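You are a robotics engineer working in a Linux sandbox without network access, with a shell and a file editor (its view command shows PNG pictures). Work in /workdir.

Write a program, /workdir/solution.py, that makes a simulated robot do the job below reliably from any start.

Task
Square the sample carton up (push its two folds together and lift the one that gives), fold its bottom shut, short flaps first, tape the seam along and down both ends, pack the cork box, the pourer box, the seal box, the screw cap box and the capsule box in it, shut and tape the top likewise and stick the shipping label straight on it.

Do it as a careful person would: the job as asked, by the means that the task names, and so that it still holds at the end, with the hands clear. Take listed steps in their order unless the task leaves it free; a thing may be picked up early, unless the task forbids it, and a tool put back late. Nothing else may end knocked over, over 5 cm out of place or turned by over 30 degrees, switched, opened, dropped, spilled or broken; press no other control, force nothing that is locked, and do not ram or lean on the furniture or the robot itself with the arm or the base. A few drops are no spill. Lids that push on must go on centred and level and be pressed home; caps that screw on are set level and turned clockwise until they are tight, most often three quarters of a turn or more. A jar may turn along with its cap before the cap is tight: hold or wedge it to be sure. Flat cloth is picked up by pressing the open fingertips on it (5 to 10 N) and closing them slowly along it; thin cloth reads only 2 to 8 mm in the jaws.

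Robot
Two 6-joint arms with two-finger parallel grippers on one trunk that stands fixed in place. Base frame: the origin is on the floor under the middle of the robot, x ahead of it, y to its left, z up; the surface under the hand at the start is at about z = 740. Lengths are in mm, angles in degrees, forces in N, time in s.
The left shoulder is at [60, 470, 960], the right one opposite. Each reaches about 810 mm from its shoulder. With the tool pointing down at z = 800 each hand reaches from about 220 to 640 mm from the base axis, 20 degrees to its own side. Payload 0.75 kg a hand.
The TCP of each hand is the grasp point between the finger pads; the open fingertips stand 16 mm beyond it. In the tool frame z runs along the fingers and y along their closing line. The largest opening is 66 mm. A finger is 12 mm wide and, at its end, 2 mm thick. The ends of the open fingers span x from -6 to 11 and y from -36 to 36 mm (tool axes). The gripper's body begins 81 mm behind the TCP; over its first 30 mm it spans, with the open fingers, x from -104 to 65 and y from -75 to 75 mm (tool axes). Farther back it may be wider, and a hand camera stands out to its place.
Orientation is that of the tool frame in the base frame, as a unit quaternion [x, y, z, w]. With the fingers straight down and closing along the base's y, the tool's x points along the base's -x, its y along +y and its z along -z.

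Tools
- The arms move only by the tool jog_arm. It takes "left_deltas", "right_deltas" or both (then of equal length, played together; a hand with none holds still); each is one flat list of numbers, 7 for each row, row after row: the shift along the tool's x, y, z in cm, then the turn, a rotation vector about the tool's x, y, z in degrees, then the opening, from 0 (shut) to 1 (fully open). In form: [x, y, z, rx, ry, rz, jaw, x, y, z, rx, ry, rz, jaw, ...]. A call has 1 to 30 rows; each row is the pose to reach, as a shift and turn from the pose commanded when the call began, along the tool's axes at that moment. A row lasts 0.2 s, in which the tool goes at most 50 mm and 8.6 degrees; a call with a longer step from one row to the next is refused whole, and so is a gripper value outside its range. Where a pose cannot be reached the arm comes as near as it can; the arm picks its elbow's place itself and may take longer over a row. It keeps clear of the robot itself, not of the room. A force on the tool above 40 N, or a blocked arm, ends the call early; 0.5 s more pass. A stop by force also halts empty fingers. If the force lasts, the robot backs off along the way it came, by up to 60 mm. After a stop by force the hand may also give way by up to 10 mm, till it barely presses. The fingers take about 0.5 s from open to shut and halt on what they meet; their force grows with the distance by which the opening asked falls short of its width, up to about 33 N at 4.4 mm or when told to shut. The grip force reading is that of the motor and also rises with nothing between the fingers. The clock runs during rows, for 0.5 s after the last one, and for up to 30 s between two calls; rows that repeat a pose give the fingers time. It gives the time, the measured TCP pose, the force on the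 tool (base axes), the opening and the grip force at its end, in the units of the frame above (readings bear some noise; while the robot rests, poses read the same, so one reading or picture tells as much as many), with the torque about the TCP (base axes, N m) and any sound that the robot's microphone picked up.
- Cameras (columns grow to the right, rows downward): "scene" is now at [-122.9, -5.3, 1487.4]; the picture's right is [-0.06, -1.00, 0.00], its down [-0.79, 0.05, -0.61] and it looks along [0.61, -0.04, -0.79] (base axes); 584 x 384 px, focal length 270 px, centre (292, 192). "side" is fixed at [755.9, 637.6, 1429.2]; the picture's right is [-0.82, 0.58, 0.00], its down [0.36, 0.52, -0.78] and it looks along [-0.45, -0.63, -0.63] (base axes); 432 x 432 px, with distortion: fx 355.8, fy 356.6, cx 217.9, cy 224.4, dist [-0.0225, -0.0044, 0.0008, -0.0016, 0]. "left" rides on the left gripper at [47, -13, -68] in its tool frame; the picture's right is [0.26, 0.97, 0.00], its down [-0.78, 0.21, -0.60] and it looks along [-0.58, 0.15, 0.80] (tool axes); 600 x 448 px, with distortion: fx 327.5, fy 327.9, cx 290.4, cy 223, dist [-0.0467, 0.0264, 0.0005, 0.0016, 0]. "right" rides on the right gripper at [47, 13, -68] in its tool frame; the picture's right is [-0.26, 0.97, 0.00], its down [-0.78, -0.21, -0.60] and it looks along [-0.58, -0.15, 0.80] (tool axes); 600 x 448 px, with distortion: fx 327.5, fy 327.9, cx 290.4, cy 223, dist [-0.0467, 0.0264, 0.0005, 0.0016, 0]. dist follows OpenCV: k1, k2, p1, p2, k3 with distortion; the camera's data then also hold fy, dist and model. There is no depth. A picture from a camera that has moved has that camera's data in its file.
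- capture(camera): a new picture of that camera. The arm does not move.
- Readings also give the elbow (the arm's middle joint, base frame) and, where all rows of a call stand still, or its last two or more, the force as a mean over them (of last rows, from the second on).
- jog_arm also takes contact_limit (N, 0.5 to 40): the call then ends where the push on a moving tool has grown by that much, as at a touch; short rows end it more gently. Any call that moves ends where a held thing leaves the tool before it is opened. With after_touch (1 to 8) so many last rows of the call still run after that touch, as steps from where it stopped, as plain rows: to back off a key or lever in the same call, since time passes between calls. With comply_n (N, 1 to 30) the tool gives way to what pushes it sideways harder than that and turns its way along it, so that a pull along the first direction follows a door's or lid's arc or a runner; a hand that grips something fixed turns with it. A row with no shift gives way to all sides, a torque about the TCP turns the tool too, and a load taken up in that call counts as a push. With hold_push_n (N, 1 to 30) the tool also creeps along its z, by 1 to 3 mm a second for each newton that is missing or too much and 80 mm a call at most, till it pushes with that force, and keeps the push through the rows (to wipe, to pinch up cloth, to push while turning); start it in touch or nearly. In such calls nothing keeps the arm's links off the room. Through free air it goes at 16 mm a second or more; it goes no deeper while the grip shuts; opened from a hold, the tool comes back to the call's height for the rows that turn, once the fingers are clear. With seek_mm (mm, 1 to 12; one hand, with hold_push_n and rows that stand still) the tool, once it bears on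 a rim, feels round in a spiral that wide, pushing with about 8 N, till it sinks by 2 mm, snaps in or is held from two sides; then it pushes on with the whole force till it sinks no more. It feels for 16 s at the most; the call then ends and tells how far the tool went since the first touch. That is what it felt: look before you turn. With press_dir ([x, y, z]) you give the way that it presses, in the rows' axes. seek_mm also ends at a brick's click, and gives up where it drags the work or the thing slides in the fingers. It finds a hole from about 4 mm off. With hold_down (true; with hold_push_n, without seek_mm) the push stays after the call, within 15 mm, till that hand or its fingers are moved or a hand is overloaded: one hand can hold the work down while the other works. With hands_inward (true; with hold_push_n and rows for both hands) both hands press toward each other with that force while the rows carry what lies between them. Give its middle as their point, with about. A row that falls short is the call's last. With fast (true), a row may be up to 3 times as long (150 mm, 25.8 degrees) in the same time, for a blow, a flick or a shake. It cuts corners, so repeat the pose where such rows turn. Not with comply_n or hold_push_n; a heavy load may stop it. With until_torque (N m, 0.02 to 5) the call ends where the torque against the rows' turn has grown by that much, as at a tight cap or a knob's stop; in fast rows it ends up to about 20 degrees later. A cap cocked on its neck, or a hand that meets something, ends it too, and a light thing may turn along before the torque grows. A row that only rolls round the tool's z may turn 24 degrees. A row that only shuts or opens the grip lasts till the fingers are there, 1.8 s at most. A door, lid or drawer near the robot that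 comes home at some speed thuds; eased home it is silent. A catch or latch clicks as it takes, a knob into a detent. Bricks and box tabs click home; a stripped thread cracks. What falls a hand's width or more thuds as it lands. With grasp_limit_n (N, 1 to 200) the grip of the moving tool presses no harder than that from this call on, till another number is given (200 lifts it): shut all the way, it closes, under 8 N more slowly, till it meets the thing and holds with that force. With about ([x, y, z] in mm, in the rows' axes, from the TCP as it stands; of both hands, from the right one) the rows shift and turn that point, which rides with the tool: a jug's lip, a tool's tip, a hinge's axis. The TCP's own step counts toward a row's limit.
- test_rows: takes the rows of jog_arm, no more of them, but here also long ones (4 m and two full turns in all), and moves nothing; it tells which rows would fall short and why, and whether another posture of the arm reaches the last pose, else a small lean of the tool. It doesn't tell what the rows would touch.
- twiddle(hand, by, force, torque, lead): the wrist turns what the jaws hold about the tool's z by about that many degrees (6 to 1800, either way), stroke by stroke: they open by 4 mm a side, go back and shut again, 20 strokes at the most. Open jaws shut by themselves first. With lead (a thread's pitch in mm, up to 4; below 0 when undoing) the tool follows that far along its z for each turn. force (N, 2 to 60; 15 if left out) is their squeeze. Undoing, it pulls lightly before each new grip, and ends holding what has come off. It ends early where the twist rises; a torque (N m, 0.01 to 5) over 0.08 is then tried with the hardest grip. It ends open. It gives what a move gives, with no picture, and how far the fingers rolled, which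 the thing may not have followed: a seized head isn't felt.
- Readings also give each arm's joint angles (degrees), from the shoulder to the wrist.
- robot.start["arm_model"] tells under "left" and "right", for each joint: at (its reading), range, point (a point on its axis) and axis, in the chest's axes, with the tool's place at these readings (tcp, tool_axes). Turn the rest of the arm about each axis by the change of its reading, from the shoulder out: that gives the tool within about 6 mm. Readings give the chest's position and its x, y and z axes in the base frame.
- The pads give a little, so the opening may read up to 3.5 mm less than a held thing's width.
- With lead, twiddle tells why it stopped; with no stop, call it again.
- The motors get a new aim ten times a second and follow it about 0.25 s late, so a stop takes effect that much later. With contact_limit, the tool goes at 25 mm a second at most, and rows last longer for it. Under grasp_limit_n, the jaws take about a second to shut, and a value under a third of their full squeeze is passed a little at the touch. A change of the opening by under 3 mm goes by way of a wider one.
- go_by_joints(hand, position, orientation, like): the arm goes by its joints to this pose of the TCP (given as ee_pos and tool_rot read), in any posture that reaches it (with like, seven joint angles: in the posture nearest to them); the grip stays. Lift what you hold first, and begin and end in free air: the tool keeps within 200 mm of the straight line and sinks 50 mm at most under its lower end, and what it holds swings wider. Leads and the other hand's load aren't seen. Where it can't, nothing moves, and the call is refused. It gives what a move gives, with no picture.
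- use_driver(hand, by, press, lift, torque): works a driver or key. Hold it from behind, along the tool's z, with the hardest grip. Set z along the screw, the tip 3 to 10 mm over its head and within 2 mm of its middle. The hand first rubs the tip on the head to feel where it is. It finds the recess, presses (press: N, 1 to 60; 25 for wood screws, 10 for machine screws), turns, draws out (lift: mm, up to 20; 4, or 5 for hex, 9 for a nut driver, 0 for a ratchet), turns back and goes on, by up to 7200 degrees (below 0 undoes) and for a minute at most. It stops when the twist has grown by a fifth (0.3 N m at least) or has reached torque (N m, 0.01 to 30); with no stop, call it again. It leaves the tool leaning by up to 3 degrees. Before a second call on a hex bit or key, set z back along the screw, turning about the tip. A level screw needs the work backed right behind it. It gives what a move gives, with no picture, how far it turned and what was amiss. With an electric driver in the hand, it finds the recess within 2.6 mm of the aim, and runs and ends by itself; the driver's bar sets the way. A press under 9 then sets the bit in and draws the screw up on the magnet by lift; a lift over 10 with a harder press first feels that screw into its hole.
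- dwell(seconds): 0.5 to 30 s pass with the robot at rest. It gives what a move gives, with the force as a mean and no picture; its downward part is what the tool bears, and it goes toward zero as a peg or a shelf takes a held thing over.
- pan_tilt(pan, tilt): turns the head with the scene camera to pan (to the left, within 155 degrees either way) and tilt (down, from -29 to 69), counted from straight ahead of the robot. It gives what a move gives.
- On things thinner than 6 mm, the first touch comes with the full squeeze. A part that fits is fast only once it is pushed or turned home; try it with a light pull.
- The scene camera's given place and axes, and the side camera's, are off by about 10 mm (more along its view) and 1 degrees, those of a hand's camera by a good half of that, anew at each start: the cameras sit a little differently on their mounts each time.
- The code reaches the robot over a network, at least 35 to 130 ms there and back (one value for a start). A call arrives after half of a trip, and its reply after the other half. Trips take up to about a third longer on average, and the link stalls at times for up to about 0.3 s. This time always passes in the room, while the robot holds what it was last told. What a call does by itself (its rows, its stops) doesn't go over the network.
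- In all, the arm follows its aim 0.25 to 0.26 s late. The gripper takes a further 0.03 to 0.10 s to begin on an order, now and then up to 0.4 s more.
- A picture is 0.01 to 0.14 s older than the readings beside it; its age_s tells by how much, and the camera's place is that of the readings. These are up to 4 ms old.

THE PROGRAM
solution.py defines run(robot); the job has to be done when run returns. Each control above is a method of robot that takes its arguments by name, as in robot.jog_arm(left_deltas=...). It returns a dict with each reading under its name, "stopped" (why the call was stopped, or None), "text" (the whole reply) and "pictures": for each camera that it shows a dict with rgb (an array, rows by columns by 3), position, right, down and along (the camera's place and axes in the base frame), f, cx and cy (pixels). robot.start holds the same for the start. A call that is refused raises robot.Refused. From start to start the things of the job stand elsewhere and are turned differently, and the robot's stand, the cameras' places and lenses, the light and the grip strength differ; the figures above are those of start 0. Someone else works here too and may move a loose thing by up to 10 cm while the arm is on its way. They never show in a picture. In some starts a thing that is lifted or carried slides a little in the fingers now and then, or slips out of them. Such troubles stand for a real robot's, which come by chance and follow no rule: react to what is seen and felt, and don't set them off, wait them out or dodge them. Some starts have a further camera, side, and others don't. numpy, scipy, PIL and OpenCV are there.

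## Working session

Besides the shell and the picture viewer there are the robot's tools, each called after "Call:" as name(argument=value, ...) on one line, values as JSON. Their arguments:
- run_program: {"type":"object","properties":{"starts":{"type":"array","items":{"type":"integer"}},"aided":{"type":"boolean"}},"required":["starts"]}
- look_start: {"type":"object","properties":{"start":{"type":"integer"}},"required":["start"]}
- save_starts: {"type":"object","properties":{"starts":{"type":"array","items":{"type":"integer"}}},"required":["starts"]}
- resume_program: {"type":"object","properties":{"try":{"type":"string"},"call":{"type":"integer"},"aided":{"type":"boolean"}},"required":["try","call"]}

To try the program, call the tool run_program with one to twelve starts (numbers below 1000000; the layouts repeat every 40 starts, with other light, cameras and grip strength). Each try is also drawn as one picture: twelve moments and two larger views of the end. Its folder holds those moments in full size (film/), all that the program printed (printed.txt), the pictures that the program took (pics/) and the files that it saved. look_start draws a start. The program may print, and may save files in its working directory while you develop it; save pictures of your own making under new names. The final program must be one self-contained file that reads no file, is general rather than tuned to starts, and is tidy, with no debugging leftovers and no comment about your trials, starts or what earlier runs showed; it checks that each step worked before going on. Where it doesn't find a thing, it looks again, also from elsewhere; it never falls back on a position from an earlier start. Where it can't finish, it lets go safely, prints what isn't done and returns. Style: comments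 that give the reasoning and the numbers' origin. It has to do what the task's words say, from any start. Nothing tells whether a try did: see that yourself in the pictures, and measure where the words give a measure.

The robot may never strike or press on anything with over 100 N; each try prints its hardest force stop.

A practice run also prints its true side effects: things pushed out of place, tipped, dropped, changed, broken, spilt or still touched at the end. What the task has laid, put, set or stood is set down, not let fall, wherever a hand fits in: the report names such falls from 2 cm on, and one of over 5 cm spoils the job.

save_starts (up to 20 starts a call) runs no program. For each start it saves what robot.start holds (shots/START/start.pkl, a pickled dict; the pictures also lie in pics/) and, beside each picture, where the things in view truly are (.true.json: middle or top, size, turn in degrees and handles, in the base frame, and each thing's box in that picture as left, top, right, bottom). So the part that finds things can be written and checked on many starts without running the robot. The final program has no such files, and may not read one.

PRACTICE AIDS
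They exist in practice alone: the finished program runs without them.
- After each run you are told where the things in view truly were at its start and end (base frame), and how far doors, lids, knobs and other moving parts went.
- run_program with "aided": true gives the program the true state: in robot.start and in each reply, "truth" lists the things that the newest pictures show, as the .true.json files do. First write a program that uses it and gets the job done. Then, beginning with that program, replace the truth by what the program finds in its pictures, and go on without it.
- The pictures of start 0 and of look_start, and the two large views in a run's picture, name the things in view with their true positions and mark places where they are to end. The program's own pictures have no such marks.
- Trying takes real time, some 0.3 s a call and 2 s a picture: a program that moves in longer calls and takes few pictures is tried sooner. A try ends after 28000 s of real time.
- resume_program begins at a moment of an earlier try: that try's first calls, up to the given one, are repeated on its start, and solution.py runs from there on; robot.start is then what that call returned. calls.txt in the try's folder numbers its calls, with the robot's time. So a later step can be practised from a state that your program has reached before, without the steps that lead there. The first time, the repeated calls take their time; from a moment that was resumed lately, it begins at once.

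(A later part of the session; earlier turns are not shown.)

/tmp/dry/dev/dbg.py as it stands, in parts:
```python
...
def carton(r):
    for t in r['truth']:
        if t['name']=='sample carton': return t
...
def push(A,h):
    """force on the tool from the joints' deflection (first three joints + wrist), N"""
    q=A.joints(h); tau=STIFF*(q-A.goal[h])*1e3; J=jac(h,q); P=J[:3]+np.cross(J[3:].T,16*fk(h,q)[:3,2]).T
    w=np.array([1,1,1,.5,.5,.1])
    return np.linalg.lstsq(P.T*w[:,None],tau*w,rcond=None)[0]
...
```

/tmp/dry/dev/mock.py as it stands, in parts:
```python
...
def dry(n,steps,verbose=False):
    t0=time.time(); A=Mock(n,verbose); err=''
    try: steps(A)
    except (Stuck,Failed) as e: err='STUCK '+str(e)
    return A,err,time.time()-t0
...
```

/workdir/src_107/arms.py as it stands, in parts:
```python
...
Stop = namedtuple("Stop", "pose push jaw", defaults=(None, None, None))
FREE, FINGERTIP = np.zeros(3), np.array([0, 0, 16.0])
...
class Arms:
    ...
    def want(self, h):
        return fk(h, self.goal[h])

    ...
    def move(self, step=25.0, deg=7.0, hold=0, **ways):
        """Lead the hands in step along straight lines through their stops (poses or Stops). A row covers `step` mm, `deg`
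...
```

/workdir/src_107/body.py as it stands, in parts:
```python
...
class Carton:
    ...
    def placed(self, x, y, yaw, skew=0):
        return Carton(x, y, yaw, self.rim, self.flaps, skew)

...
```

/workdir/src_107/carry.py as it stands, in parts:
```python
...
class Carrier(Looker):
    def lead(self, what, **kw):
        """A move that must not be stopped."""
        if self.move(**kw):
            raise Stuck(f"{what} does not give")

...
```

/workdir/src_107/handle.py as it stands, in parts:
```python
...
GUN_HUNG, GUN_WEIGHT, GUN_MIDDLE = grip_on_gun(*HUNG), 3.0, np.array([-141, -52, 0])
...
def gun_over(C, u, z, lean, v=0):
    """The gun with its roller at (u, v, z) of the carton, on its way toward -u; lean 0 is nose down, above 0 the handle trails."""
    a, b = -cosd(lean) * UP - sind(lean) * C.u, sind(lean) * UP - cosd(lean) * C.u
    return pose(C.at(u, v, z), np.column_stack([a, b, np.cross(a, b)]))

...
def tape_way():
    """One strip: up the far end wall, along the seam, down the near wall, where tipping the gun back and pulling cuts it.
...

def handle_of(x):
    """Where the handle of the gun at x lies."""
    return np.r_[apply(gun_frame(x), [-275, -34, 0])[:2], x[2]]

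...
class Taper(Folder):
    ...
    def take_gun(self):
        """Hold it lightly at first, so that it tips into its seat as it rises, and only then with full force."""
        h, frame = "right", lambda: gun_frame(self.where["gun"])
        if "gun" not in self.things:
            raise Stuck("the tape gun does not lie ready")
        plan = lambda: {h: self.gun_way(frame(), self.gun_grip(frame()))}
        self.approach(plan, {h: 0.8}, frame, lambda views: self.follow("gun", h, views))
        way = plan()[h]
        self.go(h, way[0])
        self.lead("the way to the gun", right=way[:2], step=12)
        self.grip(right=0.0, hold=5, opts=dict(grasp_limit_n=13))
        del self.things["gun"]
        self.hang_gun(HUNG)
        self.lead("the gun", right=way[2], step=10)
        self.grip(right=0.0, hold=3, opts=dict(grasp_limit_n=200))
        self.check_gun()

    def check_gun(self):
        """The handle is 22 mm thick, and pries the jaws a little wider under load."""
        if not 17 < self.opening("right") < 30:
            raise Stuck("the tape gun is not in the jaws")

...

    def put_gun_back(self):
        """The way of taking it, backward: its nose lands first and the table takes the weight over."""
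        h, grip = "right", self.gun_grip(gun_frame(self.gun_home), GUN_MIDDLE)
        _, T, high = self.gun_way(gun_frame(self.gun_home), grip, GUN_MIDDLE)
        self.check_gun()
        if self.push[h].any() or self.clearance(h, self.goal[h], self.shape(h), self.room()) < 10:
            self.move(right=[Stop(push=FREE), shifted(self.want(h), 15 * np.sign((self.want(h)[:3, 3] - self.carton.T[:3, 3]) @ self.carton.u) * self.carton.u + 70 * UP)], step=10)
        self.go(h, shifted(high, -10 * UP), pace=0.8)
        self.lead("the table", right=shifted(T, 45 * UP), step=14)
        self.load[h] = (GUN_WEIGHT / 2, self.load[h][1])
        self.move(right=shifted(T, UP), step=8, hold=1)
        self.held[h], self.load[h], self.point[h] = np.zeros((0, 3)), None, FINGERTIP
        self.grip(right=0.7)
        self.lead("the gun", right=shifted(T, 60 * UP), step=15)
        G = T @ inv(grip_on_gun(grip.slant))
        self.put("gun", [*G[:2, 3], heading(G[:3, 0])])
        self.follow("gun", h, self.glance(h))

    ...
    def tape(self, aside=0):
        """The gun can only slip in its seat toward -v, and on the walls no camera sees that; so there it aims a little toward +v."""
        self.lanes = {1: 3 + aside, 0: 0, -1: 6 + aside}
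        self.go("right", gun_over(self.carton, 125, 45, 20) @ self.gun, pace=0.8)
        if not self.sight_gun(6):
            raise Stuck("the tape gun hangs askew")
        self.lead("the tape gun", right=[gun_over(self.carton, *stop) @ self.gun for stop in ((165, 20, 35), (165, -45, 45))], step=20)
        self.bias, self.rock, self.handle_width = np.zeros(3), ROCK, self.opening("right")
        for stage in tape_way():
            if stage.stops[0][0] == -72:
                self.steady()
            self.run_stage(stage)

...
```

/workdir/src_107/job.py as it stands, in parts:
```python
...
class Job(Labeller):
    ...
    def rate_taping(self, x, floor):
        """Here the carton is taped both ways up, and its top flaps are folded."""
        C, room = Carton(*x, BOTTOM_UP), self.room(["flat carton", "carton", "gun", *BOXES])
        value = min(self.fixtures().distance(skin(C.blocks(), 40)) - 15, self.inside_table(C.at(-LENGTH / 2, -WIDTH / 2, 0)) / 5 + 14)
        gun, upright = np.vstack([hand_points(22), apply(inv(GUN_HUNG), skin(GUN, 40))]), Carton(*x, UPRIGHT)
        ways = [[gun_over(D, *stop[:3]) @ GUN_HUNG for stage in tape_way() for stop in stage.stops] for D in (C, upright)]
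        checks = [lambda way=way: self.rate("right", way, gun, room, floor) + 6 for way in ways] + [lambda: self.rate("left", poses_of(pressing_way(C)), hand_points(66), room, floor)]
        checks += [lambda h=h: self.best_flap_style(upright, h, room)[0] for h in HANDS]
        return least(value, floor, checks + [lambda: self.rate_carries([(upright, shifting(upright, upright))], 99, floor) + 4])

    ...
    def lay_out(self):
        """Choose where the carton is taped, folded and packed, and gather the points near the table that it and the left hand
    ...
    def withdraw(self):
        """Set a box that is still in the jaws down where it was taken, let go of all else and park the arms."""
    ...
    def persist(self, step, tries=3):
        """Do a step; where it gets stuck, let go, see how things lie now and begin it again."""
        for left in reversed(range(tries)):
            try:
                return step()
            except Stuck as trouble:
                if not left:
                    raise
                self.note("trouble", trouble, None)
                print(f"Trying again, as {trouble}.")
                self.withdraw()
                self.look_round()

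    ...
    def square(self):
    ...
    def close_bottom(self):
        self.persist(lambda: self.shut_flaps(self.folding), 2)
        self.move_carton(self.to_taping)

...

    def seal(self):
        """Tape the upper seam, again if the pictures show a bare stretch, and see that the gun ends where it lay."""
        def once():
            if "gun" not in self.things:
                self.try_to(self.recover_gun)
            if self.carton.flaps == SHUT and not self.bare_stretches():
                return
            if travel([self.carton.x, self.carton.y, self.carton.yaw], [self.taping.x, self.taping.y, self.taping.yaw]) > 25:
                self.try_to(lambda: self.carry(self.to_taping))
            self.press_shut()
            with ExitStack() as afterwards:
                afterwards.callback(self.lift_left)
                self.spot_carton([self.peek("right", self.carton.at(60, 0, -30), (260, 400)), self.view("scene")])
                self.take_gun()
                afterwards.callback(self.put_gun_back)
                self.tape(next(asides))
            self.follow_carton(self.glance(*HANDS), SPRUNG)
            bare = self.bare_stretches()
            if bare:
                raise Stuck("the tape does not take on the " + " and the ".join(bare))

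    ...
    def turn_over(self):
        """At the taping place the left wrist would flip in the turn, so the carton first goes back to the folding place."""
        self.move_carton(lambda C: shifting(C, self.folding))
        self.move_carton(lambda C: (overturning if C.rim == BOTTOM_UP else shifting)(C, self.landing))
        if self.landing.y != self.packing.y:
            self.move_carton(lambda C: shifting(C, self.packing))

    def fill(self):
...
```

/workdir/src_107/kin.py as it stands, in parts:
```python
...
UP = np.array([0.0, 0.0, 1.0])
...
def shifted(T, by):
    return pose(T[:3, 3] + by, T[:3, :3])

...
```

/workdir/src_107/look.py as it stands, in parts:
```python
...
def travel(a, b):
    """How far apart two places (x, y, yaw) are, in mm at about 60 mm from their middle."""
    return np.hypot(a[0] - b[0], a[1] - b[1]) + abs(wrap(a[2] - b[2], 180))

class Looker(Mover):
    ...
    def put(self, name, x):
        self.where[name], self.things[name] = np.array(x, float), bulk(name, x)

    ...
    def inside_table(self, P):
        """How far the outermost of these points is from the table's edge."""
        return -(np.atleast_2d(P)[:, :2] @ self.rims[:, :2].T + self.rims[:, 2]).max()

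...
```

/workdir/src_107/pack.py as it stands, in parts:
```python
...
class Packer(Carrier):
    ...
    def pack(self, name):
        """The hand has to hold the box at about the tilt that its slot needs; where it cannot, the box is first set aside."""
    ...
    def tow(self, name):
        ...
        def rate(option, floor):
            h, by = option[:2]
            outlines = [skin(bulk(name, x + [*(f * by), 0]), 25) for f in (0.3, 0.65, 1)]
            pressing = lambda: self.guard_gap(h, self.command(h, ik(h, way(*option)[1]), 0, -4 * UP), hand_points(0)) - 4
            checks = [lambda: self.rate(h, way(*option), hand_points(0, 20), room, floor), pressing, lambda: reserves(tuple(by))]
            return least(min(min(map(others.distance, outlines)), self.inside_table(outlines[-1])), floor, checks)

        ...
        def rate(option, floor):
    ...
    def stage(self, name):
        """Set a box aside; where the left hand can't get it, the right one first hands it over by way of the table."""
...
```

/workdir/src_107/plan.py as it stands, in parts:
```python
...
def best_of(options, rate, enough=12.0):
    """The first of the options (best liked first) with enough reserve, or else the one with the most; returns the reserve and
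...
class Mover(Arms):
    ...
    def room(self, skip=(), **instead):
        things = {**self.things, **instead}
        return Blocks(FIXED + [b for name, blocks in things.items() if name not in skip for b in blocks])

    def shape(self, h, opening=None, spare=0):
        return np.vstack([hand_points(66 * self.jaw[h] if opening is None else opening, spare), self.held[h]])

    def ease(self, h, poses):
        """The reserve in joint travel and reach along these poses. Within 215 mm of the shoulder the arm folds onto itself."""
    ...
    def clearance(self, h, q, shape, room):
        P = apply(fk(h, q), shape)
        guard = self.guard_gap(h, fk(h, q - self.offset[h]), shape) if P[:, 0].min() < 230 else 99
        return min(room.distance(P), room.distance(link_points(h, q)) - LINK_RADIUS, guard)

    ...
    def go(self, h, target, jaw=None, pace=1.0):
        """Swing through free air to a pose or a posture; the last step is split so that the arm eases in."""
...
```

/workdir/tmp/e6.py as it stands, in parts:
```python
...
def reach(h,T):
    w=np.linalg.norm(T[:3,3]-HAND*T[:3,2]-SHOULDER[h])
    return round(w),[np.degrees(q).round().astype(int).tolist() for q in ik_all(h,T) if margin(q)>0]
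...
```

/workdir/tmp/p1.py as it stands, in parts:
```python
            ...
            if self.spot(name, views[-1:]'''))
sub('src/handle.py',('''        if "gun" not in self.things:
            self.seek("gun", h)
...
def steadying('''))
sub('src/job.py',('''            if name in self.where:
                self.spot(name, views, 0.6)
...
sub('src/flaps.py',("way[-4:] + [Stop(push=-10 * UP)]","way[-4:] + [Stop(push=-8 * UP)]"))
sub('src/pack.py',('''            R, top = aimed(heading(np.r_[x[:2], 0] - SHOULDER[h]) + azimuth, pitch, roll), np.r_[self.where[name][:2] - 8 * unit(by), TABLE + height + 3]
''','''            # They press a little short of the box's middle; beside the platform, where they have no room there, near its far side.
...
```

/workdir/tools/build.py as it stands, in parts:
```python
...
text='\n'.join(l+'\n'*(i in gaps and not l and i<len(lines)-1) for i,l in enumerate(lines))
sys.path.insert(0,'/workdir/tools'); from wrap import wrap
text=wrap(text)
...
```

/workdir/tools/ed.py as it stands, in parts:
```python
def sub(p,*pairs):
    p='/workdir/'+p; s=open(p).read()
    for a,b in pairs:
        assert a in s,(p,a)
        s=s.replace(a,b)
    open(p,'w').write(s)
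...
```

```bash
cd /workdir && export OMP_NUM_THREADS=1 OPENBLAS_NUM_THREADS=1 && cat > tmp/e1.py <<'EOF'
import sys; sys.path.insert(0,'/workdir/tools')
from ed import *
sub('src/pack.py',("self.inside_table(outlines[-1])), floor, checks)","self.inside_table(outlines[-1])), max(floor, -40), checks)"))
sub('src/handle.py',
('''def handle_of(x):''','''def taping_poses(C):
    return [gun_over(C, *stop[:3]) @ GUN_HUNG for stage in tape_way() for stop in stage.stops]

def handle_of(x):'''),
('''    def put_gun_back(self):
''','''    def back_gun_off(self):
        """Stop pressing, and take the gun outward and up from the carton; where the arm is at full stretch, toward the robot."""
        h, C = "right", self.carton
        T = self.want(h)
        outward = np.sign((T[:3, 3] - C.T[:3, 3]) @ C.u) * C.u
        ways = (shifted(T, out * outward - near * C.v + up * UP) for out, near, up in ((15, 0, 70), (10, 40, 60), (8, 70, 30)))
        with suppress(Stuck):
            self.move(right=[Stop(push=FREE), best_of(ways, lambda way, floor: self.ease(h, [way]), -5)[1]], step=10)

    def put_gun_back(self):
'''),
('''        self.check_gun()
        if self.push[h].any() or self.clearance(h, self.goal[h], self.shape(h), self.room()) < 10:
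            self.move(right=[Stop(push=FREE), shifted(self.want(h), 15 * np.sign((self.want(h)[:3, 3] - self.carton.T[:3, 3]) @ self.carton.u) * self.carton.u + 70 * UP)], step=10)
        self.go(h, shifted(high, -10 * UP), pace=0.8)
        self.lead("the table", right=shifted(T, 45 * UP), step=14)
''','''        for last in (False, False, True):
            self.check_gun()
            if self.push[h].any() or self.clearance(h, self.goal[h], self.shape(h), self.room()) < 10 or self.ease(h, [self.want(h)]) < -5:
                self.back_gun_off()
            # Letting go anywhere else would drop the gun, so a way that is stopped is begun again.
            with suppress(*[Stuck] * (not last)):
                self.go(h, shifted(high, -10 * UP), pace=0.8)
                self.lead("the table", right=shifted(T, 45 * UP), step=14)
                break
'''),
("((165, 20, 35), (165, -45, 45))","((160, 20, 35), (165, -45, 45))"))
sub('src/job.py',
("ways = [[gun_over(D, *stop[:3]) @ GUN_HUNG for stage in tape_way() for stop in stage.stops] for D in (C, upright)]\n        checks = [lambda way=way: self.rate(\"right\", way, gun, room, floor) + 6 for way in ways] + ",
 "checks = [lambda D=D: self.rate(\"right\", taping_poses(D), gun, room, floor) + 6 for D in (C, upright)]\n        checks += "),
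('''            if travel([self.carton.x, self.carton.y, self.carton.yaw], [self.taping.x, self.taping.y, self.taping.yaw]) > 25:
''','''            if self.strayed():
'''),
('''    def seal(self):
''','''    def strayed(self):
        """Folding pushes the carton along. Whether it now stands too far off the taping place, or beyond the right arm's reach."""
        C, there = self.carton, [self.taping.x, self.taping.y, self.taping.yaw]
        now, planned = (self.ease("right", taping_poses(D)) for D in (C, C.placed(*there)))
        return travel([C.x, C.y, C.yaw], there) > 25 or now < min(3, planned - 4)

    def seal(self):
'''),
('''        except Stuck as trouble:
            with suppress(Stuck):
                job.withdraw()
''','''        except Exception as trouble:
            # Whatever has gone wrong, the hands must not be left holding or pressing anything.
            import traceback; traceback.print_exc()  # dev
            with suppress(Exception):
                job.withdraw()
'''))
EOF
python tmp/e1.py && grep -n "def C\|class Carton" -A22 src/shapes.py | head -60; cat tmp/d1.py; cat runs/107_start202/printed.txt | tail -20
```

```text
import sys; sys.path[:0]=['/workdir/dev']
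from mock import *
from multiprocessing import Pool
def steps(A): A.lay_out(); A.square(); A.close_bottom(); A.seal(); A.turn_over(); A.fill(); A.close_top(); A.seal(); A.label()
def one(n):
    A,err,t=dry(n,steps,len(sys.argv)==2)
    g=lambda w:[f'{np.round(b if np.ndim(b[0])==0 else b[0]).astype(int).tolist()}:{t:.0f}'.replace(' ','') for a,b,t in A.notes if a.startswith(w) and b is not None]
    return ' '.join(map(str,[n,f'{t:.0f}s',round(A.inside_table(np.array([400,-100]))),'T',*g('tape the'),'B',*g('fold the'),'P',*g('pack the'),'F',*g('square the'),'S',*g('set the'),'D',len([1 for a,b,t in A.notes if a.startswith('draw')]),err]))
if __name__=='__main__':
    for r in Pool(2).imap(one,list(map(int,sys.argv[1:])) or range(40)): print(r,flush=True)
  File "solution.py", line 497, in best_of
    value = rate(option, top)
  File "solution.py", line 1524, in rate
    return least(min(min(map(others.distance, outlines)), self.inside_table(outlines[-1])), floor, checks)
  File "solution.py", line 509, in least
    value = min(value, check())
                       ~~~~~^^
  File "solution.py", line 1522, in <lambda>
    pressing = lambda: self.guard_gap(h, self.command(h, ik(h, way(*option)[1]), 0, -4 * UP), hand_points(0)) - 4
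                                         ~~~~~~~~~~~~^^^^^^^^^^^^^^^^^^^^^^^^^^^^^^^^^^^^^^^
  File "solution.py", line 277, in command
    borne = sag(h, q) + give(h, q, weight * UP, at)
            ~~~^^^^^^
  File "solution.py", line 213, in sag
    T, P, A = fk(hand, q, True)
              ~~^^^^^^^^^^^^^^^
  File "solution.py", line 135, in fk
    R1 = rz(q[0])
            ~^^^
TypeError: 'NoneType' object is not subscriptable
```

```bash
cd /workdir && export OMP_NUM_THREADS=1 OPENBLAS_NUM_THREADS=1 && cat > tmp/d202.py <<'EOF'
import sys; sys.path[:0]=['/workdir/dev']
from mock import *
def steps(A):
    A.lay_out(); A.square()
    A.put('capsule',np.array([710,229,67.]))
    A.close_bottom(); A.seal(); A.turn_over(); A.fill()
A,err,t=dry(2,steps,True); print(err,t)
EOF
timeout 500 python tmp/d202.py 2>&1 | tail -60; grep -n "BOXES *=" -A3 src/*.py | head
```

```text
   tape the carton [ 400 -190  -49] 5.7
   fold the carton [ 405 -130  -90] 13.0
   pack the carton [355 -40 -77   1] 7.6
   square the carton [420. -60. -90.] 11.5
   pick cork Grip(end=0, tilt=0, lean=0, slack=17) 14.0
   set the cork box aside ((360, 380, 30), Grip(end=0, tilt=0, lean=0, slack=8)) 11.5
   pick pourer Grip(end=0, tilt=15, lean=0, slack=10) 6.9
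   set the pourer box aside ((480, 380, 120), Grip(end=0, tilt=15, lean=0, slack=8)) 10.1
   pick seal Grip(end=1, tilt=30, lean=0, slack=17) 7.6
   set the seal box aside ((600, 360, 330), Grip(end=0, tilt=30, lean=0, slack=8)) 7.6
   drag the carton (0, -35, 0, 65, 0) 15.9
   drag the carton (0, 0, -25, 65, 0) 12.3
   heights ({'left': -4.529709940470639e-14, 'right': 0.0}, {'left': array([-121.,  -35.,    4.]), 'right': array([293.9, -10. ,  10.5])}) None
   force 3 {'left': array([-120.,  -35.,    4.]), 'right': array([289.9, -10. ,  10.5])} 410.7
   force 8 {'left': array([-120.,  -35.,    4.]), 'right': array([289.9, -10. ,  10.5])} 410.7
   force 14 {'left': array([-120.,  -35.,    4.]), 'right': array([289.9, -10. ,  10.5])} 410.7
   force 20 {'left': array([-120.,  -35.,    4.]), 'right': array([289.9, -10. ,  10.5])} 410.7
   lifted {'left': array([-120.,  -35.,    4.]), 'right': array([279.7, -10. ,  62.7])} 404.8
   draw the capsule box nearer ('left', array([-77.9,  45. ]), 25, 38, 90) 6.5
   pick capsule Grip(end=1, tilt=0, lean=12, slack=20) 6.5
   set the capsule box aside ((520, 280, 0), Grip(end=0, tilt=0, lean=0, slack=8)) 10.2
   carry the carton (0, (50, 50, 50)) 18.3
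   carry the carton (0, (35, 35, 35)) 13.0
   reach the tape gun GunGrip(slant=50, askew=0) 18.9
   reach the tape gun GunGrip(slant=50, askew=0) 18.9
   steady the carton (-70, -50, 35, 0) 18.7
   reach the tape gun GunGrip(slant=50, askew=0) 18.9
   carry the carton (0, (50, 50, 50)) 18.3
   carry the carton (0, (35, 35, 35)) 13.0
   carry the carton (180, (25, 0, -38)) 19.2
   carry the carton (180, (25, 0, -38)) 31.3
   pick cork Grip(end=0, tilt=33, lean=0, slack=17) 11.7
   pick pourer Grip(end=1, tilt=40, lean=0, slack=17) 14.0
   pick seal Grip(end=1, tilt=-8, lean=0, slack=17) 9.6
   pick screw cap Grip(end=0, tilt=0, lean=0, slack=17) 12.0
   pick capsule Grip(end=0, tilt=0, lean=0, slack=17) 16.0
 26.528493404388428
src/shapes.py:29:BOXES = {"cork": (90, 50, 38), "pourer": (100, 48, 40), "seal": (70, 45, 34), "screw cap": (92, 50, 36), "capsule": (85, 42, 40)}
src/shapes.py-30-BOX_COLOURS = {"cork": ("red",), "pourer": ("blue",), "seal": ("green",), "screw cap": ("yellow",), "capsule": ("white", "grey")}
src/shapes.py-31-LABEL = (114.0, 76.0)
src/shapes.py-32-
```

```bash
cd /workdir && export OMP_NUM_THREADS=1 OPENBLAS_NUM_THREADS=1 && python tools/build.py && python -m py_compile solution.py && wc solution.py && tail -22 solution.py && cp solution.py final_108.py && rm -rf src_108 && cp -r src src_108
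```

```text
Traceback (most recent call last):
  File "/workdir/tools/build.py", line 26, in <module>
    for n in ast.parse(text).body:
             ~~~~~~~~~^^^^^^
IndentationError: unexpected indent
```

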